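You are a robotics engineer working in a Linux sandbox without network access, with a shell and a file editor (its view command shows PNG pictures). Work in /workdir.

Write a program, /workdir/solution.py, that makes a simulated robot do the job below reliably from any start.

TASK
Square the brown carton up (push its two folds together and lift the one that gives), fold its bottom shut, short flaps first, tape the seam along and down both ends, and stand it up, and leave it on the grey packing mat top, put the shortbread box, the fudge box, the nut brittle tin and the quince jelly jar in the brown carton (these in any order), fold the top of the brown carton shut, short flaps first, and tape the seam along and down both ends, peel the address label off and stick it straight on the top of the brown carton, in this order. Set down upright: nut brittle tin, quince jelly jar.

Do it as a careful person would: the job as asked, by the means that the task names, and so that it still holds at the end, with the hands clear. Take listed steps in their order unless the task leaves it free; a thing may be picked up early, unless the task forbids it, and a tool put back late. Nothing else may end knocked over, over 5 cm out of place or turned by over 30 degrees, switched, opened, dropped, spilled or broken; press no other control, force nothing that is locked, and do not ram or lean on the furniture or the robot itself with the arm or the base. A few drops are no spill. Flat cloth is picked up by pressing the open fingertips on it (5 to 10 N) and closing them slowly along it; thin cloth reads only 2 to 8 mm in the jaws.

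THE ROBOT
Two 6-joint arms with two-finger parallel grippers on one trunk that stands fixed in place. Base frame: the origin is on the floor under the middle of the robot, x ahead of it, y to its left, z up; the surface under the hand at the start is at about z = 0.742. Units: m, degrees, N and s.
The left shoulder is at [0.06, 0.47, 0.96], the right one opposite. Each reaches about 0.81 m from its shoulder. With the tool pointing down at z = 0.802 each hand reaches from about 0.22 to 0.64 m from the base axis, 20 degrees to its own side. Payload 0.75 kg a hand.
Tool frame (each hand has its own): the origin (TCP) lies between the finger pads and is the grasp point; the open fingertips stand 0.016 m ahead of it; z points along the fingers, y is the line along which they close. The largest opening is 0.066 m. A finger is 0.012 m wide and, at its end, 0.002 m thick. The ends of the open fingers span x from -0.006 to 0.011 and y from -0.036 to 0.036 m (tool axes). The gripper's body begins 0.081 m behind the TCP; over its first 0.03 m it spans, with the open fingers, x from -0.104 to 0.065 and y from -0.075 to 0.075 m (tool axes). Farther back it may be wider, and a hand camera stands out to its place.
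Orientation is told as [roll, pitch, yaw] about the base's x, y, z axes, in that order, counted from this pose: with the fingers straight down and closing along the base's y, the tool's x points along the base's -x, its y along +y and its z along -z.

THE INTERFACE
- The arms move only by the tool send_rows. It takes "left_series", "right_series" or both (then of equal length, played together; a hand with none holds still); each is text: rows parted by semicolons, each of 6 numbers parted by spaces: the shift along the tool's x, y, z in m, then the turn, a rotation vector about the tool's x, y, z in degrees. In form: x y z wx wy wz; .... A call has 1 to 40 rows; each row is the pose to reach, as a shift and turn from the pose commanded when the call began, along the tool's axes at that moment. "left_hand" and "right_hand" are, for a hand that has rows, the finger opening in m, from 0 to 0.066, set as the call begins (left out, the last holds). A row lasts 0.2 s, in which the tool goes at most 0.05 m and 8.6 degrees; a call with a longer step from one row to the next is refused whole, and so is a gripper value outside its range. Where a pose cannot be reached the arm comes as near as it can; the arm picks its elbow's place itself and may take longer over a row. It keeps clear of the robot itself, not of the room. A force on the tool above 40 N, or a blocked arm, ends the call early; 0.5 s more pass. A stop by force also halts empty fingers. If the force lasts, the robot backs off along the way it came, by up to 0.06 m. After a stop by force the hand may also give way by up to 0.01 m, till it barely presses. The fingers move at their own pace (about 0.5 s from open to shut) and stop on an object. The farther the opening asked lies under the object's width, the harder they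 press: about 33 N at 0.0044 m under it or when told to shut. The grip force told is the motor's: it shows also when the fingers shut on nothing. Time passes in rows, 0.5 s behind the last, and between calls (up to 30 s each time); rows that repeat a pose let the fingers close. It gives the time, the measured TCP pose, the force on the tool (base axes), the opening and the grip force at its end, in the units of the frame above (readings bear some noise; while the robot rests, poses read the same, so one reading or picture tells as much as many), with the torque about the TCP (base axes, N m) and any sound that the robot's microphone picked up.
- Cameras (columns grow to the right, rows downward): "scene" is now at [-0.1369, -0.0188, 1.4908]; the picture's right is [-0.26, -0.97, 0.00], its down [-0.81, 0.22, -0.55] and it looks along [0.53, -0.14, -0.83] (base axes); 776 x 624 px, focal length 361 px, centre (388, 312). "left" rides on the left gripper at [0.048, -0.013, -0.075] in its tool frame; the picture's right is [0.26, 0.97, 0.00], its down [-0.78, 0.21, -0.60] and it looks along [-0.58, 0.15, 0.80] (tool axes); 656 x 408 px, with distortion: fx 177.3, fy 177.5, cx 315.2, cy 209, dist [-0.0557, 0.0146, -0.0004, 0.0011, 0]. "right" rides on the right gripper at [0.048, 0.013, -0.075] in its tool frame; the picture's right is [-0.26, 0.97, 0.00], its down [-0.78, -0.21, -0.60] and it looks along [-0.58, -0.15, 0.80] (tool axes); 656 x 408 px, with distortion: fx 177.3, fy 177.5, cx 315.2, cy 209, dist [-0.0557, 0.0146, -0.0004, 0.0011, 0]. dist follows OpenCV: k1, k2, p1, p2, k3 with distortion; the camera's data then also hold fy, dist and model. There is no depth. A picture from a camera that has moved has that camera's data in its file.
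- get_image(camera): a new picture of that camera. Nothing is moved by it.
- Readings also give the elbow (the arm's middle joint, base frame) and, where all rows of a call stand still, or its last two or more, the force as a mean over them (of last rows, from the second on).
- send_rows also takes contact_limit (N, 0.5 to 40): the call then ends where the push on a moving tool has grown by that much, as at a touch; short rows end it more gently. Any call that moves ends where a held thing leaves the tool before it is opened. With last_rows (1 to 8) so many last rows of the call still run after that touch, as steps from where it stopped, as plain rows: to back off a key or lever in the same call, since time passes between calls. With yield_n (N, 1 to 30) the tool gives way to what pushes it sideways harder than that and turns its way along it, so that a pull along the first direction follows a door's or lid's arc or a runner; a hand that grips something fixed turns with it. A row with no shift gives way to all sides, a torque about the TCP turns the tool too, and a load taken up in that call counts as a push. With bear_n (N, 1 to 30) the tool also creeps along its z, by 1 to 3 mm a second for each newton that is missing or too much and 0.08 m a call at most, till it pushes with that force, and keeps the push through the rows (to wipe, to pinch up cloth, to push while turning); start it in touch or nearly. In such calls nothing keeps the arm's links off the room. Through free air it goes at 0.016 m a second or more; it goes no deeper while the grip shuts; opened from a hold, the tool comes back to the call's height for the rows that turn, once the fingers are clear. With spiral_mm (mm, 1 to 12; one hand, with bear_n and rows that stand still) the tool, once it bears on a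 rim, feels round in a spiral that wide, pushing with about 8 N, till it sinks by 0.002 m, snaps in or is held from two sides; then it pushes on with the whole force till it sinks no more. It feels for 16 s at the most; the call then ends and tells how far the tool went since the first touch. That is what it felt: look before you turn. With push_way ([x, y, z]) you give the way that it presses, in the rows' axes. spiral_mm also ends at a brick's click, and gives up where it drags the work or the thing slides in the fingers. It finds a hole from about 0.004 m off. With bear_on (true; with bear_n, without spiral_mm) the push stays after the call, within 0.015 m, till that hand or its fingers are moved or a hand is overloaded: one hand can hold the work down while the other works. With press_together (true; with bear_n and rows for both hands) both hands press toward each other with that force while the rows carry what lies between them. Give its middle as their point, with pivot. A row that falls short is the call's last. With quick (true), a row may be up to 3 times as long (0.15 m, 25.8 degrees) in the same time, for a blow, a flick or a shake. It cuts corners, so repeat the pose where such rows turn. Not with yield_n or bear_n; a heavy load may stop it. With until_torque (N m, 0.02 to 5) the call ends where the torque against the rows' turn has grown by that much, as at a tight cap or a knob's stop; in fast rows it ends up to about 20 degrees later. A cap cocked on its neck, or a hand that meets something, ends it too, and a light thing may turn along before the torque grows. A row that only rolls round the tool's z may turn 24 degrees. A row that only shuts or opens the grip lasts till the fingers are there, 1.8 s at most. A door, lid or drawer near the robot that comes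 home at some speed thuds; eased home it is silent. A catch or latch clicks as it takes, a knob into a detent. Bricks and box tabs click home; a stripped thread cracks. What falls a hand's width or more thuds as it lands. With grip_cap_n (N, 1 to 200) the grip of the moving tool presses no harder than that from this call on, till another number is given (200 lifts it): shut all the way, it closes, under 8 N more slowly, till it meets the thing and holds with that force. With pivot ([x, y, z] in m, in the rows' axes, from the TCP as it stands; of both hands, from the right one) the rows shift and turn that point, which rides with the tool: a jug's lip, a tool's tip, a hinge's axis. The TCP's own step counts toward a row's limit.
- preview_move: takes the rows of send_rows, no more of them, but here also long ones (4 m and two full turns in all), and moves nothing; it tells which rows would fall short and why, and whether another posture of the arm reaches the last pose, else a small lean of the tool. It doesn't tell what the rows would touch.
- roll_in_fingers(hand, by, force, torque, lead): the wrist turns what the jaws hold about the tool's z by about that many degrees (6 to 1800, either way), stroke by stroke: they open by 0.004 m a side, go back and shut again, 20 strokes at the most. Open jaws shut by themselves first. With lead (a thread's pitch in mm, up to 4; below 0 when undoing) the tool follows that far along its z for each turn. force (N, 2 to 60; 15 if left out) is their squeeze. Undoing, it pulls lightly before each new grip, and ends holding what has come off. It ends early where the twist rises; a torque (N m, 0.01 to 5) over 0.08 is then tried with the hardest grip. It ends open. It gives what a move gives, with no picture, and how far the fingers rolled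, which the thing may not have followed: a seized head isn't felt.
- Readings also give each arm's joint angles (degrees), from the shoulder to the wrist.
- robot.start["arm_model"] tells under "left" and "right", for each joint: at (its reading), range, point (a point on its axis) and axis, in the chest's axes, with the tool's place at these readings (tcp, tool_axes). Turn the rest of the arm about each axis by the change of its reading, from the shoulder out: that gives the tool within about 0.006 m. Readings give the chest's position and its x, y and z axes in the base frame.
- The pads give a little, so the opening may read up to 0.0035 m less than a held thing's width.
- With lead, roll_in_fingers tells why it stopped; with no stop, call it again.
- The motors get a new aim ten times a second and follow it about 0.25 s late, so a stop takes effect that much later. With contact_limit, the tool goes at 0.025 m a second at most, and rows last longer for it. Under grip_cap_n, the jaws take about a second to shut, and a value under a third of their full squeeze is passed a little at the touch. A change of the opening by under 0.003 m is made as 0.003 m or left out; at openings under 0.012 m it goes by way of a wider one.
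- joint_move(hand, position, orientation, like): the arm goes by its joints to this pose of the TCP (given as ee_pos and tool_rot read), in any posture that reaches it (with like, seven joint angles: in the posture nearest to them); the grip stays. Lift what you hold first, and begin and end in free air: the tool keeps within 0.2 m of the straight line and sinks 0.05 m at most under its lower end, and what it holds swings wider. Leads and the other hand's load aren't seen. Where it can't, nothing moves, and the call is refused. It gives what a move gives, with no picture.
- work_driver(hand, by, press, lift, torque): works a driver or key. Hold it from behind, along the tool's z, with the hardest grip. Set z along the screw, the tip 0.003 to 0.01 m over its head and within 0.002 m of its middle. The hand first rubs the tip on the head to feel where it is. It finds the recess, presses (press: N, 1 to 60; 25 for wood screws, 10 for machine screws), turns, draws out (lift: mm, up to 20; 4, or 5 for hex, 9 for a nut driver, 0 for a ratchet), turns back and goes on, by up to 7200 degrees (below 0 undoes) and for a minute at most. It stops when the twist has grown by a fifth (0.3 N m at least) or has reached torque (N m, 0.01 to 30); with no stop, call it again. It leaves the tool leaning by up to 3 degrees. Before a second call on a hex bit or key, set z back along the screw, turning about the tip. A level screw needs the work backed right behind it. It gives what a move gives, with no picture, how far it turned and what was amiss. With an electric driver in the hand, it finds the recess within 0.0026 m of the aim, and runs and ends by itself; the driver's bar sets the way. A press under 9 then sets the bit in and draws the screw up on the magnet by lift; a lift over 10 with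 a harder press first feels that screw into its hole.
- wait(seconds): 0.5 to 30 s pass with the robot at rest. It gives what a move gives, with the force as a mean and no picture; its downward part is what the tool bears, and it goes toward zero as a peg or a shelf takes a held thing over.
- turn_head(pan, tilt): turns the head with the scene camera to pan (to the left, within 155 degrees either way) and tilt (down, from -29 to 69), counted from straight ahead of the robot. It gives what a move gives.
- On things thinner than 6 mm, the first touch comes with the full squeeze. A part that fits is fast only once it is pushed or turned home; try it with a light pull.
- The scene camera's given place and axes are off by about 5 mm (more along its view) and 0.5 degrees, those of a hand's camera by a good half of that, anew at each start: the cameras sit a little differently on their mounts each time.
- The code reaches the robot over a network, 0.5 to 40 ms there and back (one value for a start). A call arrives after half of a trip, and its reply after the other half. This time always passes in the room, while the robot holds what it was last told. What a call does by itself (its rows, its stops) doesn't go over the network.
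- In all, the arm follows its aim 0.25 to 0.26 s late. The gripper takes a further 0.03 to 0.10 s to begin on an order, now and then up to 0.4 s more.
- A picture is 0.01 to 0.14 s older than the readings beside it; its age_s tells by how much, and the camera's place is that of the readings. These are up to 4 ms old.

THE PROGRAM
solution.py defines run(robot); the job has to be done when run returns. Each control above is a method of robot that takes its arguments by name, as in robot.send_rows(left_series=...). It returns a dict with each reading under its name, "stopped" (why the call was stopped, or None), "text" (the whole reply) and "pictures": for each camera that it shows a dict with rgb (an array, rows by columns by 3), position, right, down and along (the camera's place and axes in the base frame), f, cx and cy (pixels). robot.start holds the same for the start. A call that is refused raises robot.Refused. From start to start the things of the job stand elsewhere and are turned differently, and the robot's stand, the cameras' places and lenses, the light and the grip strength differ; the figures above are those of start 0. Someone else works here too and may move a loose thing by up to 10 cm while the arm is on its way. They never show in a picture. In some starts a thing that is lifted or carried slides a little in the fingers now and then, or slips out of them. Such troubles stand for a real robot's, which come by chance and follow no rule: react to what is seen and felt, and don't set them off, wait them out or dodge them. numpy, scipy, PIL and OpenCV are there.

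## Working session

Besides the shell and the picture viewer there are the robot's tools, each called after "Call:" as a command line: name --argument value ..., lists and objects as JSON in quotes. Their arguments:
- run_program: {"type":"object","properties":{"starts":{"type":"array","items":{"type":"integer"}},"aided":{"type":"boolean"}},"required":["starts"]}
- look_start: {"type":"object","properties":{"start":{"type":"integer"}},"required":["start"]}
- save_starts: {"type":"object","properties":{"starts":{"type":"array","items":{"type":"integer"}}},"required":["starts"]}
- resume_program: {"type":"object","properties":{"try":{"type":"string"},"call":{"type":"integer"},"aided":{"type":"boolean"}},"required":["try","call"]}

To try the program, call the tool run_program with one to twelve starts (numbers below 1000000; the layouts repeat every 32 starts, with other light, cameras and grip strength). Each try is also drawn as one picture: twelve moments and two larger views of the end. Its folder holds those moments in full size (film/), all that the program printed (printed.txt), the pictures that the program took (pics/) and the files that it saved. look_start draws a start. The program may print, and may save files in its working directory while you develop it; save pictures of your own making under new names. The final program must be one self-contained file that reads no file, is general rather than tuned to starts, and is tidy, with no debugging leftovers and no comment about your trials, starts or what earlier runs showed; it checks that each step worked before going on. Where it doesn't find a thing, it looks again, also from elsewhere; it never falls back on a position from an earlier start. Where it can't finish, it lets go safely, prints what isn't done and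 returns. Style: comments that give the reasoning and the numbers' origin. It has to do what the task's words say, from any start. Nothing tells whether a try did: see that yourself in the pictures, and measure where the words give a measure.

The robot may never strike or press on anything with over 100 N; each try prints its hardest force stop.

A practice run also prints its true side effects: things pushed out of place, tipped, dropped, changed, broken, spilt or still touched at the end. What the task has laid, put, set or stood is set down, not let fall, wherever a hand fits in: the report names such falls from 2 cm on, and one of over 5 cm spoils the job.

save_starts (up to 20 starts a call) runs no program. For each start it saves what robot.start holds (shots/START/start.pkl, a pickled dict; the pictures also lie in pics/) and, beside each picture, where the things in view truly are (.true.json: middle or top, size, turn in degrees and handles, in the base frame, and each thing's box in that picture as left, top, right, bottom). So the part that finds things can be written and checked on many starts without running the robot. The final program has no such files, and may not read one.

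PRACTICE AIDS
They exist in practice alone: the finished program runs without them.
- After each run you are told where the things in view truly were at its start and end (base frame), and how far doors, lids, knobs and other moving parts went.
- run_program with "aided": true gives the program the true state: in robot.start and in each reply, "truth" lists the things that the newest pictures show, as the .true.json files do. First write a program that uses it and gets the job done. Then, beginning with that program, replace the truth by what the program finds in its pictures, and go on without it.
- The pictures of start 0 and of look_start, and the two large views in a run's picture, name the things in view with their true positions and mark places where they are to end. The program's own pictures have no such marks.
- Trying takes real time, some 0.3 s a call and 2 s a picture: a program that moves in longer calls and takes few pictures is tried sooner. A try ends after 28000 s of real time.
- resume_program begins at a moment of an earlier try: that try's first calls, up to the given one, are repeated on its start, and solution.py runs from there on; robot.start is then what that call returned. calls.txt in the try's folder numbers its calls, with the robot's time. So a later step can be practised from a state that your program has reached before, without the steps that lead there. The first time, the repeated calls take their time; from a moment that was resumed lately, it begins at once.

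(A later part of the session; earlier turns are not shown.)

```bash
cd /workdir; cat dev/base.py
```

```text
import math
import re
from collections import namedtuple
from copy import copy
from itertools import product

import cv2
import numpy as np
from scipy.optimize import least_squares, minimize
from scipy.spatial.distance import cdist
from scipy.spatial.transform import Rotation


# ---------------------------------------------------------------- geometry

def vec(*v):
    return np.array(v, float)


EX, EY, EZ = np.eye(3)
DOWN = np.diag([-1.0, 1.0, -1.0])  # the tool's axes at roll = pitch = yaw = 0


def unit(v):
    return np.asarray(v, float) / np.linalg.norm(v)


def cos(deg):
    return math.cos(math.radians(deg))


def sin(deg):
    return math.sin(math.radians(deg))


def wrap(deg, period=360.0):
    return (deg + period / 2) % period - period / 2


def rx(deg):
    c, s = cos(deg), sin(deg)
    return np.array([[1, 0, 0], [0, c, -s], [0, s, c]])


def ry(deg):
    c, s = cos(deg), sin(deg)
    return np.array([[c, 0, s], [0, 1, 0], [-s, 0, c]])


def rz(deg):
    c, s = cos(deg), sin(deg)
    return np.array([[c, -s, 0], [s, c, 0], [0, 0, 1]])


def turn(rotvec):
    return Rotation.from_rotvec(rotvec, degrees=True).as_matrix()


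def turn_between(Ra, Rb):
    """Rotation vector (degrees, in Ra's axes) that takes Ra to Rb."""
    return Rotation.from_matrix(Ra.T @ Rb).as_rotvec(degrees=True)


def from_rpy(rpy):
    return rz(rpy[2]) @ ry(rpy[1]) @ rx(rpy[0]) @ DOWN


def to_rpy(R):
    return Rotation.from_matrix(R @ DOWN).as_euler("xyz", degrees=True)


def heading(v):
    return math.degrees(math.atan2(v[1], v[0]))


def aim(azimuth, tilt, roll=0.0):
    """Tool axes with the fingers leaning `tilt` out of the vertical toward `azimuth`.

    At roll 0 the jaws close level and the tall camera bracket (tool -x) is on the upper side.
    """
    return rz(azimuth) @ ry(-tilt) @ DOWN @ rz(roll)


def flat(azimuth):
    return vec(cos(azimuth), sin(azimuth), 0)


def tool(pointing, closing, bracket):
    """Tool axes from the fingers' direction, the jaws' line and the side for the tall bracket."""
    z = unit(pointing)
    x = unit(np.cross(closing, z))
    x = -x if x @ bracket > 0 else x
    return np.column_stack([x, np.cross(z, x), z])


def fingertip(y=0.0):
    """The end of a finger that stands `y` beside the tool's middle, in tool axes."""
    return vec(0.002, y, 0.016)


def edgewise(azimuth, tilt, side):
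    """As aim(), with one finger under the other and the bracket to the left (side 1) or right."""
    return aim(azimuth, tilt, -90 * side)


def lower_tip(R, opening):
    return fingertip(-np.sign(R[2, 1]) * (opening / 2 + 0.002))


def put(point, R, part):
    """TCP pose that puts `part` (a point in tool axes) at `point`."""
    return np.asarray(point, float) - R @ part, R


def relative(frame, pose):
    return frame[1].T @ (pose[0] - frame[0]), frame[1].T @ pose[1]


def placed(frame, pose):
    return frame[0] + frame[1] @ pose[0], frame[1] @ pose[1]


def nudged(pose, by):
    """A pose shifted (m) and turned (degrees) along its own axes by six numbers."""
    return placed(pose, (by[:3], turn(by[3:])))


# ---------------------------------------------------------------- arm model
# Link lengths and joint ranges are those of robot.start["arm_model"].

HANDS = ("left", "right")
SHOULDER = {"left": vec(0.06, 0.47, 0.96), "right": vec(0.06, -0.47, 0.96)}
SENSE = {"left": vec(-1, 1, 1, -1, 1, -1), "right": np.ones(6)}
UPPER_ARM, FOREARM, WRIST_TO_TCP = math.hypot(0.3, 0.06), 0.3, 0.2
ELBOW_KINK = math.degrees(math.atan2(0.06, 0.3))
JOINT_LOW, JOINT_HIGH = vec(-165, -100, 20, -165, -100, -165), vec(165, 70, 170, 165, 122, 165)


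def links(hand, q):
    """Elbow, wrist and TCP positions and the tool's axes at the joint angles q."""
    q = q * SENSE[hand]
    elbow = SHOULDER[hand] + (rz(q[0]) @ ry(q[1] + ELBOW_KINK))[:, 2] * UPPER_ARM
    R = rz(q[0]) @ ry(q[1] + q[2])
    wrist = elbow + R[:, 2] * FOREARM
    R = R @ rz(q[3]) @ ry(q[4]) @ rz(q[5])
    return elbow, wrist, wrist + R[:, 2] * WRIST_TO_TCP, R


def solve_joints(hand, p, R, near=None):
    """Joint angles for a TCP pose, in the posture nearest to `near`; out of reach, the arm is stretched toward it."""
    d = p - R[:, 2] * WRIST_TO_TCP - SHOULDER[hand]
    c = min(1.0, (d @ d - UPPER_ARM ** 2 - FOREARM ** 2) / (2 * UPPER_ARM * FOREARM))
    bend = math.acos(c)
    lean = math.atan2(math.hypot(d[0], d[1]), d[2])
    lean -= math.atan2(FOREARM * math.sin(bend), UPPER_ARM + FOREARM * c)
    arm = [heading(d), math.degrees(lean) - ELBOW_KINK, math.degrees(bend) + ELBOW_KINK]
    W = (rz(arm[0]) @ ry(arm[1] + arm[2])).T @ R
    pitch = math.degrees(math.acos(min(1.0, max(-1.0, W[2, 2]))))
    both = [vec(*arm, heading(s * W[:, 2]), s * pitch, heading([-s * W[2, 0], s * W[2, 1]])) * SENSE[hand]
            for s in (1, -1)]
    if near is None:
        return both[0]
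    return min((near + wrap(q - near) for q in both), key=lambda q: np.abs(q - near).sum())


def joint_margin(q):
    return min((q - JOINT_LOW).min(), (JOINT_HIGH - q).min())


def overreach(hand, p, R):
    """How far (m) a pose lies beyond the stretched arm."""
    return np.linalg.norm(p - R[:, 2] * WRIST_TO_TCP - SHOULDER[hand]) - UPPER_ARM - FOREARM


def joint_lag(hand, q, way):
    """How far (degrees) each joint rests from its command after it has moved `way` (-1 to 1).

    A soft joint sags with the weight that it bears and trails by its friction, which grows
    with that weight too. The factors are a least-squares fit to free moves of these arms.
    """
    elbow, wrist, _, R = links(hand, q)
    a = q * SENSE[hand]
    lift_axis = rz(a[0])[:, 1]
    pitch_axis = (rz(a[0]) @ ry(a[1] + a[2]) @ rz(a[3]))[:, 1]
    gripper = wrist + R[:, 2] * 0.1
    shoulder = np.cross(EZ, gripper + 0.6 * wrist + 1.2 * elbow - 2.8 * SHOULDER[hand]) @ lift_axis
    moment = np.cross(EZ, gripper - wrist)
    roll, pitch = moment @ unit(wrist - elbow) * SENSE[hand][3], moment @ pitch_axis
    sag = vec(0, 0.16 + 0.9 * shoulder, 0.53, 5.5 * roll, 2.9 * pitch - 0.07, 0.05)
    friction = vec(0.1, 0.22 + 0.62 * abs(shoulder), 0.5, 0.12 + 2.2 * abs(roll), 0.24, 0.16)
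    return sag - friction * way


STIFFNESS = vec(86, 530, 454, 21, 74, 21)  # N m a radian, from how far the joints give under a push


def joint_give(hand, q, force, point):
    """How far (degrees) the joints' command must lead for `point` to push with `force`."""
    elbow, wrist, _, R = links(hand, q)
    a = q * SENSE[hand]
    forearm = rz(a[0]) @ ry(a[1] + a[2])
    axes = np.array([EZ, forearm[:, 1], forearm[:, 1], forearm[:, 2], (forearm @ rz(a[3]))[:, 1], R[:, 2]])
    levers = point - np.array([SHOULDER[hand], SHOULDER[hand], elbow, wrist, wrist, wrist])
    return np.degrees((np.cross(levers, force) * axes).sum(axis=1) / STIFFNESS) * SENSE[hand]


# ---------------------------------------------------------------- choosing routes

TABLE, MAT = 0.740, 0.741
PLATE_EDGE, PLATE_TOP = 0.18, 0.83  # the robot's own base plate
# Outline of the gripper in tool axes: its rail, the hand camera, the tall bracket, the fingers' roots.
GRIPPER = np.array(
    [(x, y, z) for z in (-0.081, -0.111) for x in (-0.018, 0.018) for y in np.linspace(-0.075, 0.075, 7)]
    + [(x, y, z) for y in (-0.025, 0.025) for x, z in
       ((0.065, -0.075), (0.065, -0.1), (0.04, -0.075), (-0.045, -0.115), (-0.075, -0.112), (-0.104, -0.102), (-0.112, -0.13))])


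def outline(p, R):
    return p + GRIPPER @ R.T


def outside(*beyond):
    """Distance from a solid, given how far a point lies beyond each of its sides."""
    beyond = np.array(beyond)
    return np.linalg.norm(np.maximum(beyond, 0), axis=0) + np.minimum(beyond.max(axis=0), 0)


# An obstacle is a function that gives the distance of points from it.
def table(points):
    return np.minimum(points[:, 2] - TABLE, outside(points[:, 0] - PLATE_EDGE, points[:, 2] - PLATE_TOP))


def other_hand(*poses):
    cloud = np.vstack([outline(*pose) for pose in poses])
    return lambda points: cdist(points, cloud).min(axis=1) - 0.025


def clearance(poses, obstacles):
    """Room (m) around the gripper and around the wrist's motors, a ball of 0.06."""
    points = np.vstack([outline(*pose) for pose in poses])
    wrists = np.array([p - R[:, 2] * WRIST_TO_TCP for p, R in poses])
    return min(min(solid(points).min(), solid(wrists).min() - 0.06) for solid in (table, *obstacles))


def finger_room(poses, opening, obstacles):
    """Room (m) around the fingers, wedges that widen by 17 degrees outward and by 13 and 24 to their sides."""
    wedges = np.array([(x, side * (opening / 2 + 0.003 + 0.3 * back), 0.016 - back) for back in np.arange(0, 0.08, 0.015)
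                       for x in (-0.006 - 0.23 * back, 0.002, 0.011 + 0.44 * back) for side in (1, -1)])
    points = np.vstack([p + wedges @ R.T for p, R in poses])
    return min((solid(points).min() for solid in obstacles), default=1)


def rate_route(hand, poses, obstacles=(), least=-180.0, untouched=()):
    """How much room a route leaves (degrees in the joints, mm around the gripper), and its first posture.

    The fingers may go near the obstacles, since they work on them, but not near what is to stay `untouched`.
    """
    best = (least, None)
    poses = [pose[:2] for pose in poses]
    if any(overreach(hand, *pose) > 0 for pose in poses):
        return best
    poses = poses[:1] + [pose for a, b in zip(poses, poses[1:]) for pose in between(a, b, steps_between(a, b, 0.05, 12))]
    room = 1000 * min(clearance(poses, obstacles), finger_room(poses, 0.06, untouched))
    q = solve_joints(hand, *poses[0])
    for first in (q, wrap(q * vec(1, 1, 1, 1, -1, 1) + vec(0, 0, 0, 180, 0, 180))):
        margin, last = room, first
        for pose in poses:
            q = solve_joints(hand, *pose, last)
            # Near its straight posture the wrist would have to whirl round: no more than 35 degrees a step.
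            margin = min(margin, joint_margin(q), 35 - np.abs(q - last).max(), abs(q[4]) - 4 if q[4] * last[4] > 0 else -2.5)
            if margin <= best[0]:
                break
            last = q
        else:
            best = (margin, first)
    return best


Plan = namedtuple("Plan", "route posture option room")


def choose(hand, route, options, obstacles=(), enough=10, least=-3, untouched=()):
    """The plan for the first option whose route leaves enough room, else for the roomiest."""
    best = (-180.0, None, None)
    for option in options:
        margin, q = rate_route(hand, route(*option), obstacles, best[0], untouched)
        if margin > best[0]:
            best = (margin, option, q)
        if margin >= enough:
            break
    note("choose", hand, route.__name__, best, route, obstacles)
    if best[0] < least:
        raise NoWay("the %s hand has no way to %s" % (hand, route.__name__.replace("_", " ")))
    return Plan(route(*best[1]), best[2], best[1], best[0])


# ---------------------------------------------------------------- moving

NO_PUSH = np.zeros((2, 3))


def pushing(pose, force, part=fingertip()):
    """A pose at which `part` of the tool pushes with `force` (N, base axes)."""
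    return pose[0], pose[1], np.array([pose[1].T @ force, part])


class Stuck(Exception):
    """A step did not work."""


class NoWay(Stuck):
    """There is no route for a step, so nothing has moved."""


class Arm:
    """What is wanted of one arm (goal) and what the robot was last told (command)."""

    def __init__(self, hand):
        self.hand = hand
        self.goal = self.command = self.q = None
        self.push = NO_PUSH
        self.way = np.zeros(6)    # the way in which each joint last moved
        self.trim = np.zeros(3)   # what the lag model misses at this place
        self.error = np.zeros(9)  # true minus read: six joint angles and the shoulder's place

    def truly(self, pose, q):
        """The true pose of something on the hand, from its read pose and the read joints."""
        p, R = placed(links(self.hand, q + self.error[:6])[2:], relative(links(self.hand, q)[2:], pose))
        return p + self.error[6:], R

    def joints_for(self, p, R, near):
        return solve_joints(self.hand, p - self.error[6:], R, near) - self.error[:6]

    def row(self, p, R, push=NO_PUSH):
        """Take the next goal; return the command that brings the soft arm there.

        With `push` (a force and a point, in tool axes) it also leans on what it touches there.
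        """
        q = self.joints_for(p + self.trim, R, self.q)
        if joint_margin(q) < -12 or overreach(self.hand, p, R) > 0.02:
            raise Stuck("the %s hand cannot reach %s %s" % (self.hand, np.round(p, 3), q.round()))
        q = q.clip(np.minimum(JOINT_LOW, self.q), np.maximum(JOINT_HIGH, self.q))
        self.goal, self.push = (p, R), push
        self.way = np.clip(self.way + (q - self.q) / 0.15, -1, 1)
        self.q = q
        lead = joint_give(self.hand, q, R @ push[0], p + R @ push[1])
        return links(self.hand, q + lead - joint_lag(self.hand, q, self.way))[2:]


class Body:
    """Both arms, and what is known of the table. Poses are (position, axes); None keeps what is there."""

    def __init__(self, robot):
        self.robot = robot
        self.now = robot.start
        self.arm = {hand: Arm(hand) for hand in HANDS}
        self.holding = False  # whether a thing that leaves the fingers matters just now
        self.mount = {camera: np.zeros(6) for camera in ("scene", *HANDS)}  # each camera's error of place and aim
        self.mat = None  # the mat's x, y and turn
        self.carton = None
        self.expected = None  # the carton as the step in hand will leave it
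        self.things = {}  # what else stands on the table, by name
        self.packed = {}  # the goods in the carton, and the slot of each
        self.gun_home = None
        self.take_over(HANDS)

    def around(self, *but):
        """All obstacles except the carton and the things named. The instruction card stands 0.33 beyond the mat's middle."""
        def card(points):
            return outside(self.mat[0] + 0.31 - points[:, 0], points[:, 2] - 1.0)
        return [card] + [thing for name, thing in self.things.items() if name not in but]

    def choose(self, hand, route, options, also=(), **limits):
        return choose(hand, route, options, [*self.around(), *also], untouched=self.around(), **limits)

    def take_over(self, hands):
        """After a stop the robot holds the measured pose: go on from there."""
        for hand in hands:
            arm = self.arm[hand]
            arm.q, arm.way, arm.trim = self.joints(hand), np.zeros(6), np.zeros(3)
            arm.command = arm.row(*self.pose(hand))

    def pose(self, hand):
        read = vec(*self.now[hand + "_ee_pos"]), from_rpy(self.now[hand + "_tool_rot"])
        return self.arm[hand].truly(read, self.joints(hand))

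    def goal(self, hand):
        return self.arm[hand].goal

    def joints(self, hand):
        return np.delete(self.now[hand + "_joint angles"], 2)

    def where(self, hand, part):
        p, R = self.pose(hand)
        return p + R @ part

    def lag(self, hand):
        """Measured minus wanted position: what the hand touches pushes it this way."""
        return self.pose(hand)[0] - self.goal(hand)[0]

    def opening(self, hand):
        return self.now[hand + "_opening"]

    def send(self, goals, jaws, options, stumbles=3):
        """Play equally long lists of goals; False if a touch that was asked for ended them."""
        rows, source = {hand: [] for hand in goals}, []
        last = {hand: self.arm[hand].command for hand in goals}
        for index, poses in enumerate(zip(*goals.values())):
            new = {hand: self.arm[hand].row(*pose) for hand, pose in zip(goals, poses)}
            parts = max(steps_between(last[hand], new[hand], 0.048, 8.3) for hand in goals)
            for hand in goals:
                rows[hand] += between(last[hand], new[hand], parts)
            source += [index] * parts
            last = new
        for first in range(0, len(source), 40):
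            call = {hand + "_hand": float(width) for hand, width in jaws.items()}
            for hand in goals:
                p0, R0 = self.arm[hand].command
                chunk = rows[hand][first:first + 40]
                call[hand + "_series"] = ";".join(
                    " ".join("%.6f" % v for v in (*(R0.T @ (p - p0)), *turn_between(R0, R))) for p, R in chunk)
                self.arm[hand].command = chunk[-1]
            self.now = self.robot.send_rows(**call, **options)
            # A row that falls a little short, or a thing that only brushed both fingers, is no reason to give up.
            stumble = re.search(r"out of reach.*?row (\d+)", self.now["text"])
            if not self.holding and "left the tool" in (self.now["stopped"] or ""):
                stumble = re.search(r"row (\d+)", self.now["stopped"])
            if stumble or self.now["stopped"]:
                self.take_over(goals)
                if not stumble:
                    if "contact_limit" in options and "left the tool" not in self.now["stopped"]:
                        return False
                    raise Stuck(self.now["stopped"])
                if not stumbles:
                    raise Stuck("a move keeps falling short")
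                reached = source[min(first + int(stumble[1]), len(source) - 1)]
                return self.send({hand: goals[hand][reached:] for hand in goals}, jaws, options, stumbles - 1)
        return True

    def move_both(self, waypoints, jaws=None, step=0.035, swing=6.5, **options):
        """Straight lines through waypoints ({hand: pose}), the hands in step with each other."""
        jaws = jaws or {}
        at = {hand: self.goal(hand) for hand in HANDS if hand in jaws or any(hand in w for w in waypoints)}
        goals = {hand: [] for hand in at}
        for waypoint in waypoints:
            to = {}
            for hand, (p0, R0) in at.items():
                p, R = waypoint.get(hand, (None, None))[:2]
                to[hand] = (p0 if p is None else np.asarray(p, float), R0 if R is None else R)
            pushes = {hand: (waypoint[hand][2:] or (NO_PUSH,))[0] if hand in waypoint else self.arm[hand].push for hand in at}
            parts = max(max(steps_between(at[hand], to[hand], step, swing),
                            math.ceil(np.linalg.norm(pushes[hand][0] - self.arm[hand].push[0]) / 2)) for hand in at)
            for hand in at:
                ramp = np.linspace(self.arm[hand].push, pushes[hand], parts + 1)[1:]
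                goals[hand] += [(*pose, push) for pose, push in zip(between(at[hand], to[hand], parts), ramp)]
                self.arm[hand].push = pushes[hand]
            at = to
        return self.send(goals, jaws, options)

    def move(self, hand, *poses, jaws=None, **options):
        return self.move_both([{hand: pose} for pose in poses], None if jaws is None else {hand: jaws}, **options)

    def shift(self, hand, by, **options):
        return self.move(hand, (self.goal(hand)[0] + by, None), **options)

    def grip(self, hand, width, **options):
        return self.move(hand, (None, None), (None, None), jaws=width, **options)

    def settle(self, *hands, within=0.0015):
        """In free air: trim away the last millimetres between reading and goal."""
        for _ in range(3):
            off = [hand for hand in hands if np.linalg.norm(self.lag(hand)) > within]
            if not off:
                return
            for hand in off:
                self.arm[hand].trim = np.clip(self.arm[hand].trim - 0.8 * self.lag(hand), -0.015, 0.015)
            self.move_both([{hand: (None, None) for hand in off}])

    def jump(self, hand, p, R, like=None):
        """Go by the joints. This also makes the robot's command exactly known again."""
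        arm = self.arm[hand]
        q = arm.joints_for(p, R, arm.q if like is None else like)
        if joint_margin(q) < -12 or overreach(hand, p, R) > 0.02:
            raise Stuck("the %s hand cannot reach %s %s" % (hand, np.round(p, 3), q.round()))
        solids = [*self.around(), self.carton] if self.carton else []

        def room(*postures):
            poses = [links(hand, at)[2:] for a, b in zip(postures, postures[1:]) for at in np.linspace(a, b, 10)]
            return min(clearance(poses, solids), *[solid(np.array([pose[0] for pose in poses])).min() - 0.03 for solid in (table, *solids)])

        # Where the direct way sweeps close to something, or is refused, go by way of a posture with the wrist raised.
        ways = [[q]] + [[(arm.q + q) / 2 - vec(0, back, back / 3, 0, 0, 0), q] for back in (10, 25, 40)]
        enough = min(0.03, room(arm.q, arm.q) - 0.005, room(q, q) - 0.005)
        for way in sorted(ways, key=lambda way: -min(enough, room(arm.q, *way))):
            note('jump', hand, len(way), enough, room(arm.q, *way))
            if all(self.by_joints(hand, posture) for posture in way):
                return
        raise Stuck("the %s arm finds no way to %s" % (hand, np.round(p, 3)))

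    def begin(self, hand, plan):
        self.jump(hand, *plan.route[0][:2], like=plan.posture)

    def by_joints(self, hand, q):
        p, R = links(hand, q)[2:]
        try:
            self.now = self.robot.joint_move(hand=hand, position=p.tolist(), orientation=to_rpy(R).tolist(),
                                             like=np.insert(q, 2, 0.0).tolist())
        except self.robot.Refused as e:
            note("refused", hand, self.arm[hand].q.round(), q.round(), str(e)[:300])
            return False
        arm = self.arm[hand]
        arm.goal, arm.command = arm.truly((p, R), q), (p, R)
        arm.q, arm.way, arm.trim, arm.push = q, np.zeros(6), np.zeros(3), NO_PUSH
        if self.now["stopped"]:
            self.take_over([hand])
            if self.holding or "left the tool" not in self.now["stopped"]:
                raise Stuck(self.now["stopped"])
        return not self.now["stopped"]

    def force(self, hand):
        return vec(*self.now[hand + "_wrist_force"])

    def press(self, hand, way, most, give=0.009):
        """Creep along `way` until the hand stays `give` behind or bears 18 N; False if nothing is met.

        Friction alone leaves a hand up to 5 mm behind and shows as up to 12 N, so less proves nothing.
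        """
        for _ in range(math.ceil(most / 0.004)):
            self.shift(hand, 0.004 * way)
            if -self.lag(hand) @ way > give or -self.force(hand) @ way > 18:
                return True
        return False

    def glide(self, hand, by, step=0.005):
        """Move level in short steps, trimming the height after each: good to about a millimetre."""
        parts = math.ceil(np.linalg.norm(by) / step)
        for part in range(parts):
            self.shift(hand, by / parts)
            note('glide', np.round(self.lag(hand) * 1000, 1))
            if part:
                self.arm[hand].trim = self.arm[hand].trim - 0.6 * self.lag(hand)[2] * EZ

    def wait(self, seconds):
        self.now = self.robot.wait(seconds=seconds)

    def picture(self, camera):
        return self.robot.get_image(camera=camera)["pictures"][camera]


def steps_between(a, b, step, swing):
    return max(1, math.ceil(max(np.linalg.norm(b[0] - a[0]) / step,
                                np.linalg.norm(turn_between(a[1], b[1])) / swing)))


def between(a, b, parts):
    w = turn_between(a[1], b[1])
    return [(a[0] + (b[0] - a[0]) * t, a[1] @ turn(w * t)) for t in np.arange(1, parts + 1) / parts]
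```

```bash
cd /workdir; cat dev/carton.py; sed -n 1,420p dev/steps.py
```

```text
# ---------------------------------------------------------------- the carton

LONG, SHORT, FLAP, BOARD, SLOT = 0.22, 0.15, 0.075, 0.004, 0.002
HINGE = (0.051, 0.047)  # long and short flaps hinge this far from the walls' middle


CUBE = np.array(list(product((-1, 1), repeat=3)))


def vertices(middles, axes, halves):
    """The eight corners of each of some blocks."""
    return middles[:, None] + (CUBE * halves[:, None]) @ axes.transpose(0, 2, 1)


class Carton:
    """Where the carton is and how it is folded.

    Its x runs along a long wall and its z toward the end that is being worked on. Walls 0 to 3
    go round z, the long ones first and third; `skew` is the angle inside corner 0. Flap angles
    (0 straight, 90 shut) are listed for the +z end, then for the other end.
    """

    def __init__(self, centre, R, skew=90.0, flaps=np.zeros(8)):
        self.centre, self.R, self.skew, self.flaps = vec(*centre), R, skew, vec(*flaps)

    def but(self, **changes):
        return Carton(**{**vars(self), **changes})

    @property
    def yaw(self):
        return heading(self.R[:, 0])

    @property
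    def upright(self):
        return self.R[2, 2] > 0.9

    def corner(self, i):
        along, across = ((-1, -1), (1, -1), (1, 1), (-1, 1))[i % 4]
        return self.centre + self.R @ (along * LONG * EX + across * SHORT * flat(self.skew)) / 2

    def wall(self, i):
        """Middle of the wall's inner face, its direction and its outward normal."""
        a, b = self.corner(i), self.corner(i + 1)
        return (a + b) / 2, unit(b - a), np.cross(unit(b - a), self.R[:, 2])

    def flap(self, i, angle=None):
        """Middle of the hinge, the way from there to the free edge, and the outer face's normal."""
        middle, _, out = self.wall(i)
        end = self.R[:, 2] * (1 if i < 4 else -1)
        angle = self.flaps[i] if angle is None else angle
        return (middle + end * HINGE[i % 2] + out * BOARD / 2,
                end * cos(angle) - out * sin(angle), out * cos(angle) + end * sin(angle))

    def boards(self):
        """Middles, axes and half sizes of the four walls and the eight flaps."""
        along = np.array([EX, flat(self.skew), -EX, -flat(self.skew)] * 3)
        out = along[:, [1, 0, 2]] * (1, -1, 0)
        end = np.repeat([EZ, EZ, -EZ], 4, axis=0)
        angle = np.radians(np.r_[np.zeros(4), self.flaps])[:, None]
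        way, normal = end * np.cos(angle) - out * np.sin(angle), out * np.cos(angle) + end * np.sin(angle)
        length, hinge = np.tile((LONG, SHORT), 6), np.tile(HINGE, 6)
        middles = (out * BOARD - np.roll(along * length[:, None], -1, axis=0)) / 2
        middles[4:] += (end * hinge[:, None] + way * FLAP / 2)[4:]
        halves = np.column_stack([length / 2, hinge, np.full(12, BOARD / 2)])
        halves[4:, 0] -= SLOT
        halves[4:, 1] = FLAP / 2
        return self.centre + middles @ self.R.T, self.R @ np.stack([along, way, normal], axis=2), halves

    def lowest(self):
        return vertices(*self.boards())[..., 2].min()

    def grounded(self):
        return self.but(centre=self.centre + (MAT - self.lowest()) * EZ)

    def folded(self, angle, *which):
        return self.but(flaps=[angle if i in which else now for i, now in enumerate(self.flaps)])

    def moved(self, x, y, yaw):
        """The carton elsewhere; a half turn makes no odds to it, so it turns the short way."""
        return self.but(centre=(x, y, self.centre[2]), R=rz(wrap(yaw - self.yaw, 180)) @ self.R)

    def from_other_end(self):
        """The same carton, with its z toward the other end."""
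        return Carton(self.centre, self.R @ rx(180), 180 - self.skew, self.flaps[[6, 5, 4, 7, 2, 1, 0, 3]])

    def is_near(self, other, distance, angle):
        return np.linalg.norm(self.centre - other.centre) < distance and np.linalg.norm(turn_between(self.R, other.R)) < angle

    def lid(self):
        """The middle of the shut end's outside, and the way along its seam toward the robot."""
        return self.centre + (HINGE[0] + BOARD / 2) * EZ, self.R[:, 0] * -np.sign(self.R[0, 0])

    def side_of(self, flaps, hand):
        """Which of these flaps faces this hand's side."""
        return max(flaps, key=lambda i: self.wall(i)[2] @ (EY if hand == "left" else -EY))

    def __call__(self, points):
        """The carton as an obstacle."""
        return np.min([outside(*(np.abs((points - middle) @ axes) - half).T)
                       for middle, axes, half in zip(*self.boards())], axis=0)


def lying(x, y, yaw, skew):
    """The carton on a long wall, x along `yaw` and its z to the right of that."""
    return Carton((x, y, MAT + BOARD + SHORT * sin(skew) / 2), rz(yaw) @ rx(90), skew)


def on_end(x, y, yaw, skew=90.0, legs=FLAP):
    """The carton with its z up, standing on its lower flaps' edges or (legs=0) on a shut end."""
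    return Carton((x, y, MAT + max(legs, BOARD / 2) + HINGE[0]), rz(yaw), skew, [0] * 4 + [0 if legs else 90] * 4)


# ---------------------------------------------------------------- looking

def see_carton(b, *others):
    """Find the carton, as it is believed to stand or as one of `others`. If need be search wider, then with the head turned.

    Of a true fit about a quarter of the edges show, of a false one an eighth.
    """
    guesses, fits = [b.carton] + [other for other in others if other is not b.carton], []
    wide = {"reach": 0.17, "turns": range(-90, 91, 7), "skews": range(-60, 61, 15)}
    for pan, search in ((None, {}), (None, wide), (-20, wide)):
        view = look(b, pan=pan)
        fits.append(find_carton(view, b.mat, guesses, **search))
        note('carton', b, view, guesses, *fits[-1])
        if fits[-1][1] > 0.17:
            break
    carton, shown = max(fits, key=lambda fit: fit[1])
    if shown < 0.1:
        raise Stuck("the carton is not to be made out")
    b.carton = carton
    return carton


def see_things(b, *names):
    """Find these things on the table, if need be with the head turned."""
    missing = list(names)
    for name in names:
        b.things.pop(name, None)
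    for pan in (None, 15, -25):
        view = look(b, pan=pan)
        view.hide(vertices(*b.carton.boards()), 0)
        for name in list(missing):
            thing, score = find_thing(view, b.mat, blank(name), b.things.values())
            note('thing', b, view, thing, score)
            if score > 0.5:
                b.things[name] = thing
                missing.remove(name)
        if not missing:
            return


def whereabouts(b, name):
    if name not in b.things:
        see_things(b, name)
    if name not in b.things:
        raise Stuck("the %s is not to be seen" % name)
    return b.things[name]


def recheck(b, hand, thing):
    """The thing as the hand close to it sees it: someone may have moved it meanwhile."""
    view = look(b, hand)
    found, shown = refine_thing(Edges(view), thing, 0.009)
    note('recheck', b, view, found, shown)
    if shown < 0.12:
        raise Stuck("the %s is not where it was" % thing.name)
    return found


# ---------------------------------------------------------------- common moves

def raised(pose, by):
    return pose[0] + by * EZ, pose[1]


def backed(pose, by):
    return pose[0] - by * pose[1][:, 2], pose[1]


def park(b, *hands):
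    for hand in hands:
        if np.linalg.norm(b.goal(hand)[0] - PARK[hand][0]) > 0.05:
            b.jump(hand, *PARK[hand], like=solve_joints(hand, *PARK[hand]))


def withdraw(b):
    """After a step that went wrong: let go, back off the way the fingers point, rise and park."""
    b.holding = False
    b.take_over(HANDS)
    for hand in HANDS:
        pose = b.pose(hand)
        if pose[0][2] < 1.0:
            try:
                b.grip(hand, min(0.066, b.opening(hand) + 0.012))
                for rise, step in ((0.01, 0.015), (0.1, 0.035)):
                    p, R = raised(backed(pose, 0.04), rise)
                    b.move(hand, (p + unit(SHOULDER[hand] - p) * max(0, 1.5 * overreach(hand, p, R)), R), step=step)
            except Stuck as trouble:
                print("While backing off:", trouble)
    park(b, *HANDS)


def take_positions(b, plans, expected):
    """Bring the hands to their routes' starts and see that the carton is still there. Gives the routes side by side."""
    carton = b.carton
    for hand, plan in plans.items():
        b.begin(hand, plan)
    if not see_carton(b).is_near(carton, 0.012, 6):
        raise Stuck("the carton is not where it was")
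    b.carton, b.expected = carton, expected
    return [dict(zip(plans, poses)) for poses in zip(*[plan.route for plan in plans.values()])]


def finish(b):
    """Park, and see whether the carton is as expected or still as before."""
    before, b.carton = b.carton, b.expected
    park(b, *HANDS)
    b.expected = see_carton(b, before)


def turning(start, end, gap=0.0):
    """Poses of the carton from one rest to another, just clear of the mat in between."""
    poses = [end.but(centre=p, R=R) for p, R in between((start.centre, start.R), (end.centre, end.R), 9)]
    return [pose.but(centre=pose.centre + (MAT + gap - pose.lowest()) * EZ) for pose in poses]


# ---------------------------------------------------------------- choosing the carton's place for a step

def supposing(b, carton):
    trial = copy(b)
    trial.carton = carton
    return trial


def gap_to(thing, cartons):
    points = np.vstack([thing.rim() + share * thing.size[2] * EZ for share in (0.1, 0.9)])
    return min(carton(points).min() for carton in cartons)


def places(b, carton, x, y, yaws):
    """Places on the mat for the carton, the nearest to (x, y) and the first yaw first."""
    grid = [at for at in product(x + np.arange(-0.04, 0.07, 0.02), y + np.arange(-0.15, 0.07, 0.03), yaws)
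            if at[0] > b.mat[0] - 0.065 and abs(at[1] - b.mat[1]) < 0.15]
    return [carton.moved(*at) for at in sorted(grid, key=lambda at: np.linalg.norm((at - vec(x, y, yaws[0])) * (1.3, 1, 0.003)))]


def best_place(b, options, *planners):
    """The first of these places that leaves the steps room to spare, else the roomiest. Goods in the way are moved."""
    def room_at(place, things):
        # The carton may stay as close to a thing as it is now.
        for gap, poses in ((0.015, [place]), (0.004, turning(b.carton, place)[1::2])):
            if any(gap_to(thing, poses) < min(gap, gap_to(thing, [b.carton]) - 0.002) for thing in things.values()):
                return -math.inf
        trial = supposing(b, place)
        trial.things = things
        try:
            return min(plan.room for planner in planners for plan in planner(trial).values())
        except NoWay:
            return -math.inf

    def roomiest(things):
        best = (-math.inf, None)
        for place in options:
            best = max(best, (room_at(place, things), place), key=lambda option: option[0])
            if best[0] > 3:
                break
        note('place', b, planners, options, best)
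        return best

    room, place = roomiest(b.things)
    if room < 0:
        fixtures = {name: thing for name, thing in b.things.items() if name not in GOODS}
        most, wanted = roomiest(fixtures)

        def harmless(thing):
            return room_at(wanted, {**fixtures, thing.name: thing}) > min(most, 3) - 1

        for name in GOODS if most > room + 2 else ():
            if name in b.things and not harmless(b.things[name]):
                move_aside(b, b.things[name], harmless)
                room, place = roomiest(b.things)
    if place is None:
        raise NoWay("there is no place from which to go on with the carton")
    return place


# ---------------------------------------------------------------- putting the carton up

def plan_drag(b, target):
    carton = b.carton

    def drag_the_carton(tilt, near, turned):
        spot = carton.centre + carton.R @ vec(0.01, 0.004, near)
        R = aim(heading(spot - SHOULDER["right"]) + turned - wrap(target.yaw - carton.yaw) / 2, tilt)
        start = put(spot, R, fingertip())
        end = placed((target.centre, target.R), relative((carton.centre, carton.R), start))
        return [raised(start, 0.12), raised(start, 0.012), start, pushing(start, -9 * EZ), pushing(end, -9 * EZ), raised(end, 0.01), raised(end, 0.1)]
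    return {"right": b.choose("right", drag_the_carton, product((15, 28, 40), (0, 0.04), (0, 20, -20)))}


def drag_flat(b, target):
    """Slide the flat carton under the open right hand's fingertips: they hold better on it than it does on the mat."""
    route = take_positions(b, plan_drag(b, target), target)
    b.move_both(route[1:2], {"right": 0.066})
    b.settle("right")
    b.move_both(route[2:5], step=0.008, swing=2.5); show(b, 'dragged')
    b.move_both(route[5:])
    finish(b)


def feel_mat(b, hand, point, R, tip):
    """The height at which this fingertip reads when it is on the mat beside `point`."""
    b.move(hand, put((*point[:2], MAT + 0.015), R, tip))
    b.move(hand, put((*point[:2], MAT), R, tip), step=0.005)
    if not b.press(hand, -EZ, 0.03):
        raise Stuck("the %s hand does not find the mat" % hand)
    return b.where(hand, tip)[2]


def ledge_of(carton):
    """A long flap is 4 mm longer than the short one that lies on it, which leaves a ledge."""
    return carton.corner(0) + carton.R @ vec(0.11, 0, HINGE[0] + FLAP)


def under_fold(carton, angle, turned, floor=MAT, out=0.0):
    """The right hand's lower finger under the right fold, with the short wall there raised by `angle`."""
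    along, near = carton.R[:, 0], carton.R[:, 2]
    swing, tilt = turned + min(angle, 60) / 3, 45 + 0.6 * min(angle, 50)
    slope = max(angle, math.degrees(math.atan2(cos(tilt), sin(tilt) * sin(swing))))
    out += np.interp(angle, (0, 40), (0.012, 0))  # at first the fold lies on the very tip, and it slides up the finger as it rises
    point = carton.corner(1) + 0.03 * near + along * (SHORT * cos(angle) - 0.025 * cos(slope) + BOARD * sin(angle) + out)
    point[2] = floor + max(0.003, SHORT * sin(angle) - 0.025 * sin(slope))
    R = edgewise(heading(-near) + swing, tilt, 1)
    return put(point, R, lower_tip(R, 0.06))


def opened(carton, skew=50.0):
    """The lying carton as it rests once it has been opened."""
    return carton.but(skew=skew, centre=carton.corner(0) + carton.R @ (LONG * EX + SHORT * flat(skew)) / 2)


def plan_lifting(b, carton):
    def lift_the_fold(turned):
        start = under_fold(carton, 0, turned, out=0.025)
        return [raised(start, 0.12), start] + [under_fold(carton, angle, turned) for angle in range(0, 111, 10)]
    return b.choose("right", lift_the_fold, product((55, 62, 48, 40)), enough=8)


def plan_opening(b):
    carton, near = b.carton, b.carton.R[:, 2]

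    def rising_flaps(points):
        return outside((ledge_of(carton) - points) @ -near + 0.002, points[:, 2] - MAT - SHORT - 0.01)

    def pin_the_ledge(turned, tilt):
        R = edgewise(heading(-near) + turned, tilt, -1)
        return [put(ledge_of(carton) + near * out + z * EZ, R, lower_tip(R, 0)) for out, z in ((0.02, 0.1), (0.02, -0.002), (0, -0.002))]

    # Finding the ledge pushes the carton a centimetre away and turns it by 4 degrees.
    pushed = carton.moved(*(carton.centre - 0.012 * near + 0.004 * carton.R[:, 0])[:2], carton.yaw - 4)
    return {"right": plan_lifting(b, pushed),
            "left": b.choose("left", pin_the_ledge, product((0, -10, -20, -30), (45, 48, 42)), [rising_flaps], enough=7)}


def open_flat(b):
    """Pin the lower layer by its ledge and lift the right fold until the walls lean over the other way."""
    carton, plans = b.carton, plan_opening(b)
    R = take_positions(b, {"left": plans["left"]}, opened(carton))[0]["left"][1]
    tip = lower_tip(R, 0)
    b.grip("left", 0.0)
    mat = feel_mat(b, "left", ledge_of(carton) + 0.02 * carton.R[:, 2], R, tip)
    # The fingertip glides in between the two layers' heights, so that the upper layer stops it over the ledge.
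    height = 0.0075
    for _ in range(4):
        ledge, near = ledge_of(carton), carton.R[:, 2]
        b.move("left", put((*(ledge + 0.03 * near)[:2], mat + height), R, tip), step=0.01)
        b.glide("left", -0.042 * near)
        b.move("left", put((*(ledge - 0.015 * near)[:2], mat - 0.01), R, tip), step=0.005)
        level = b.where("left", tip)[2] - mat
        log('mat', mat, 'ledge', level); show(b, 'pin')
        if FAKE or 0.0015 < level < 0.006:
            break
        height += 0.002 if level < 0.0015 else -0.002
        b.shift("left", 0.035 * EZ)
        b.shift("left", 0.04 * near)
        carton = see_carton(b)
    else:
        raise Stuck("the left fingertip does not come to rest on the ledge")
    carton = see_carton(b)
    b.expected = opened(carton)
    plan = plan_lifting(b, carton)
    (turned,), (p, R) = plan.option, plan.route[1]
    b.begin("right", plan)
    b.grip("right", 0.06)
    floor = feel_mat(b, "right", p + R @ lower_tip(R, 0.06), R, lower_tip(R, 0.06))
    b.move("right", *[under_fold(carton, 0, turned, floor + 0.001, out) for out in (0.025, 0)], step=0.005); show(b, 'under %.4f' % floor)
    b.move("right", *[under_fold(carton, angle, turned, floor) for angle in (10, 20, 30)], step=0.006); show(b, 'th30')
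    b.move("right", *[under_fold(carton, angle, turned, floor) for angle in range(40, 111, 10)], step=0.012); show(b, 'th110')
    b.wait(5)  # the creases creep while they are held
    b.move("right", *[under_fold(carton, angle, turned, floor) for angle in range(100, 39, -10)], step=0.02)
    b.move_both([{"right": backed(b.goal("right"), 0.05), "left": raised(backed(b.goal("left"), 0.05), 0.01)}])
    b.move_both([{hand: raised(b.goal(hand), 0.12) for hand in HANDS}])
    finish(b)


def flap_grip(carton, i, swing, side, offset, bend=0.0):
    """Jaws on flap i, bent outward by `bend`; the fingers cross its edge `swing` off square."""
    hinge, way, normal = carton.flap(i, carton.flaps[i] - bend)
    edge = carton.wall(i)[1]
    return hinge + way * (FLAP - 0.02) + edge * offset, tool(edge * sin(swing) - way * cos(swing), normal, edge * side)


def plan_carry(b, target, flaps, hands=("right", "left")):
    """One hand pinches one of these flaps and brings the carton to `target`.

    It slides only on a shut end: open flaps would fold under it.
    """
    carton = b.carton
    lift = 0 if carton.upright and carton.flaps[4] > 45 else 0.008
    way = turning(carton, target, lift)

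    def carry_the_carton(i, swing, side, bend):
        # A flap springs back from 20 degrees outward, which spares the wrist; the carton's weight bends it by 5.
        offset = 0.3 * (carton.centre - carton.wall(i)[0]) @ carton.wall(i)[1] * 2
        start, end = (flap_grip(pose, i, swing, side, offset, angle) for pose, angle in ((carton, bend), (target, 0 if lift else bend)))
        astride, free = (flap_grip(pose, i, swing, side, offset)[0] for pose in (carton, target))
        return ([raised(backed((astride, start[1]), 0.06), 0.04), backed((astride, start[1]), 0.05), (astride, start[1]), start]
                + [flap_grip(pose, i, swing, side, offset, max(5, bend - 5 * k) if lift else bend) for k, pose in enumerate(way)]
                + [end, (free, end[1]), backed((free, end[1]), 0.07)])

    options = [(i, swing, side, bend) for swing, bend, side, i in product((0, 15, -15, 25, -25), (0, 20), (1, -1), flaps)
               if carton(outline(*flap_grip(carton, i, swing, side, 0, bend))).min() > 0.008]
    for hand in hands:
        try:
            return {hand: b.choose(hand, carry_the_carton, options, least=-3 if lift else 4)}
        except NoWay:
            if hand == hands[-1]:
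                raise


def carry(b, target, plans):
    (hand,) = plans
    route = take_positions(b, plans, target)
    b.move_both(route[1:3], {hand: 0.05}); show(b, 'astride')
    b.move_both(route[3:4] * 3, {hand: 0.0}, step=0.01); show(b, 'grip')
    if b.opening(hand) < 0.001 and not FAKE:
        raise Stuck("the %s hand missed the flap" % hand)
    b.move_both(route[4:-3], step=0.02, swing=4); show(b, 'over')
    b.move_both(route[-3:-2], step=0.005); show(b, 'down')
    b.move_both(route[-2:-1] * 3, {hand: 0.04}, step=0.01)
    b.move_both(route[-1:])
    finish(b)


def slide(b, target, flaps=range(4)):
    """Bring the standing carton to a place by a pinched flap, in stages where the wrist cannot do it in one."""
    for _ in range(5):
        if b.carton.is_near(target, 0.012, 5):
            return
        for stage in turning(b.carton, b.carton.moved(*target.centre[:2], target.yaw))[::-3]:
            try:
                plans = plan_carry(b, stage, flaps)
                break
            except NoWay:
                continue
        else:
            return
        carry(b, stage, plans)


def cage(skew):
    """How far the jaws may be open round a corner this sharp: any wider, and pushing it in between them would close it."""
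    return float(np.interp(skew, (35, 45, 55, 65, 75), (0.013, 0.017, 0.023, 0.032, 0.05)))


def plan_squaring(b):
    """The hands push the two sharp corners together until the skew is 138 degrees, since the creases spring back."""
    carton, plans = b.carton, {}
    skews = np.linspace(carton.skew, 138, 10)
    first = max((0, 2), key=lambda i: carton.corner(i)[1])
    for hand, i in (("left", first), ("right", 2 - first)):
        def push_a_fold(tilt):
            def at(skew, out=0.0):
                # The corner sinks in between the fingers, and the carton turns under them by half the change.
                shape = carton.but(skew=skew)
                inward = shape.yaw + skew / 2 + 90 * i
                depth = (cage(max(carton.skew, skew - 10)) / 2 * cos(skew / 2) - BOARD) / sin(skew / 2)
                return put(shape.corner(i) + flat(inward) * (depth - out) + 0.02 * EZ, aim(inward - 0.14 * (skew - carton.skew), tilt), fingertip())
            start = at(carton.skew, 0.03)
            return [raised(start, 0.15), start] + [at(skew) for skew in (*skews, *skews[-2::-1])] + [raised(start, 0.03), raised(start, 0.15)]
        plans[hand] = b.choose(hand, push_a_fold, product((60, 50, 70, 40)))
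    return plans


def push_folds(b):
    carton = b.carton
    route = take_positions(b, plan_squaring(b), carton.but(skew=88.0, R=rz(carton.yaw - 0.5 * (88 - carton.skew))))
    b.move_both(route[1:3], {hand: 0.05 for hand in HANDS}, step=0.02); show(b, 'beside')
    for waypoint, skew in zip(route[2:12], np.linspace(carton.skew, 138, 10)):
        b.move_both([waypoint] * 2, {hand: cage(max(carton.skew, skew - 10)) for hand in HANDS}, step=0.006); show(b, 'at %.0f' % skew)
    b.wait(6); show(b, 'held')
    b.move_both(route[12:], step=0.015)
    finish(b)


# ---------------------------------------------------------------- folding an end shut

def on_flap(carton, i, angle, R, out=0.0):
    """The fingertips on flap i at this angle, pushing unless they stay `out`; they slide toward the hinge so as not to go deep."""
    hinge, way, normal = carton.flap(i, angle)
    lever, bend = np.interp(angle, (0, 90, 135), (0.058, 0.055, 0.045)), angle - carton.flaps[i]
    # What a hinge resists with (N m), as felt: stiff for 25 degrees, then yielding.
    torque = 0 if out else np.interp(bend, (0, 25, 100), (0, 0.13, 0.27)) * (1.45, 1.0)[i % 2]
    return pushing(put(hinge + way * lever + normal * (0.005 + out), R, fingertip()), -normal * torque / lever)


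def plan_short_folds(b):
    """Both at once, so that the carton stays put, and as far in as the goods allow: they spring back by 45 per cent."""
    carton, plans = b.carton, {}
    for hand in HANDS:
        i = carton.side_of((1, 3), hand)
        first = carton.flaps[i]

        def fold_a_short_flap(last, turned, roll):
            def at(angle, out=0.0):
                R = aim(heading(-carton.wall(i)[2]) + turned, np.interp(angle, (-55, 0, 40, 120), (72, 55, 55, last)), roll)
                return on_flap(carton, i, angle, R, out)
            away = backed(at(first, 0.012), 0.04)
            return ([raised(away, 0.06), away, at(first, 0.012)] + [at(angle) for angle in np.linspace(first, 134, 11)]
```

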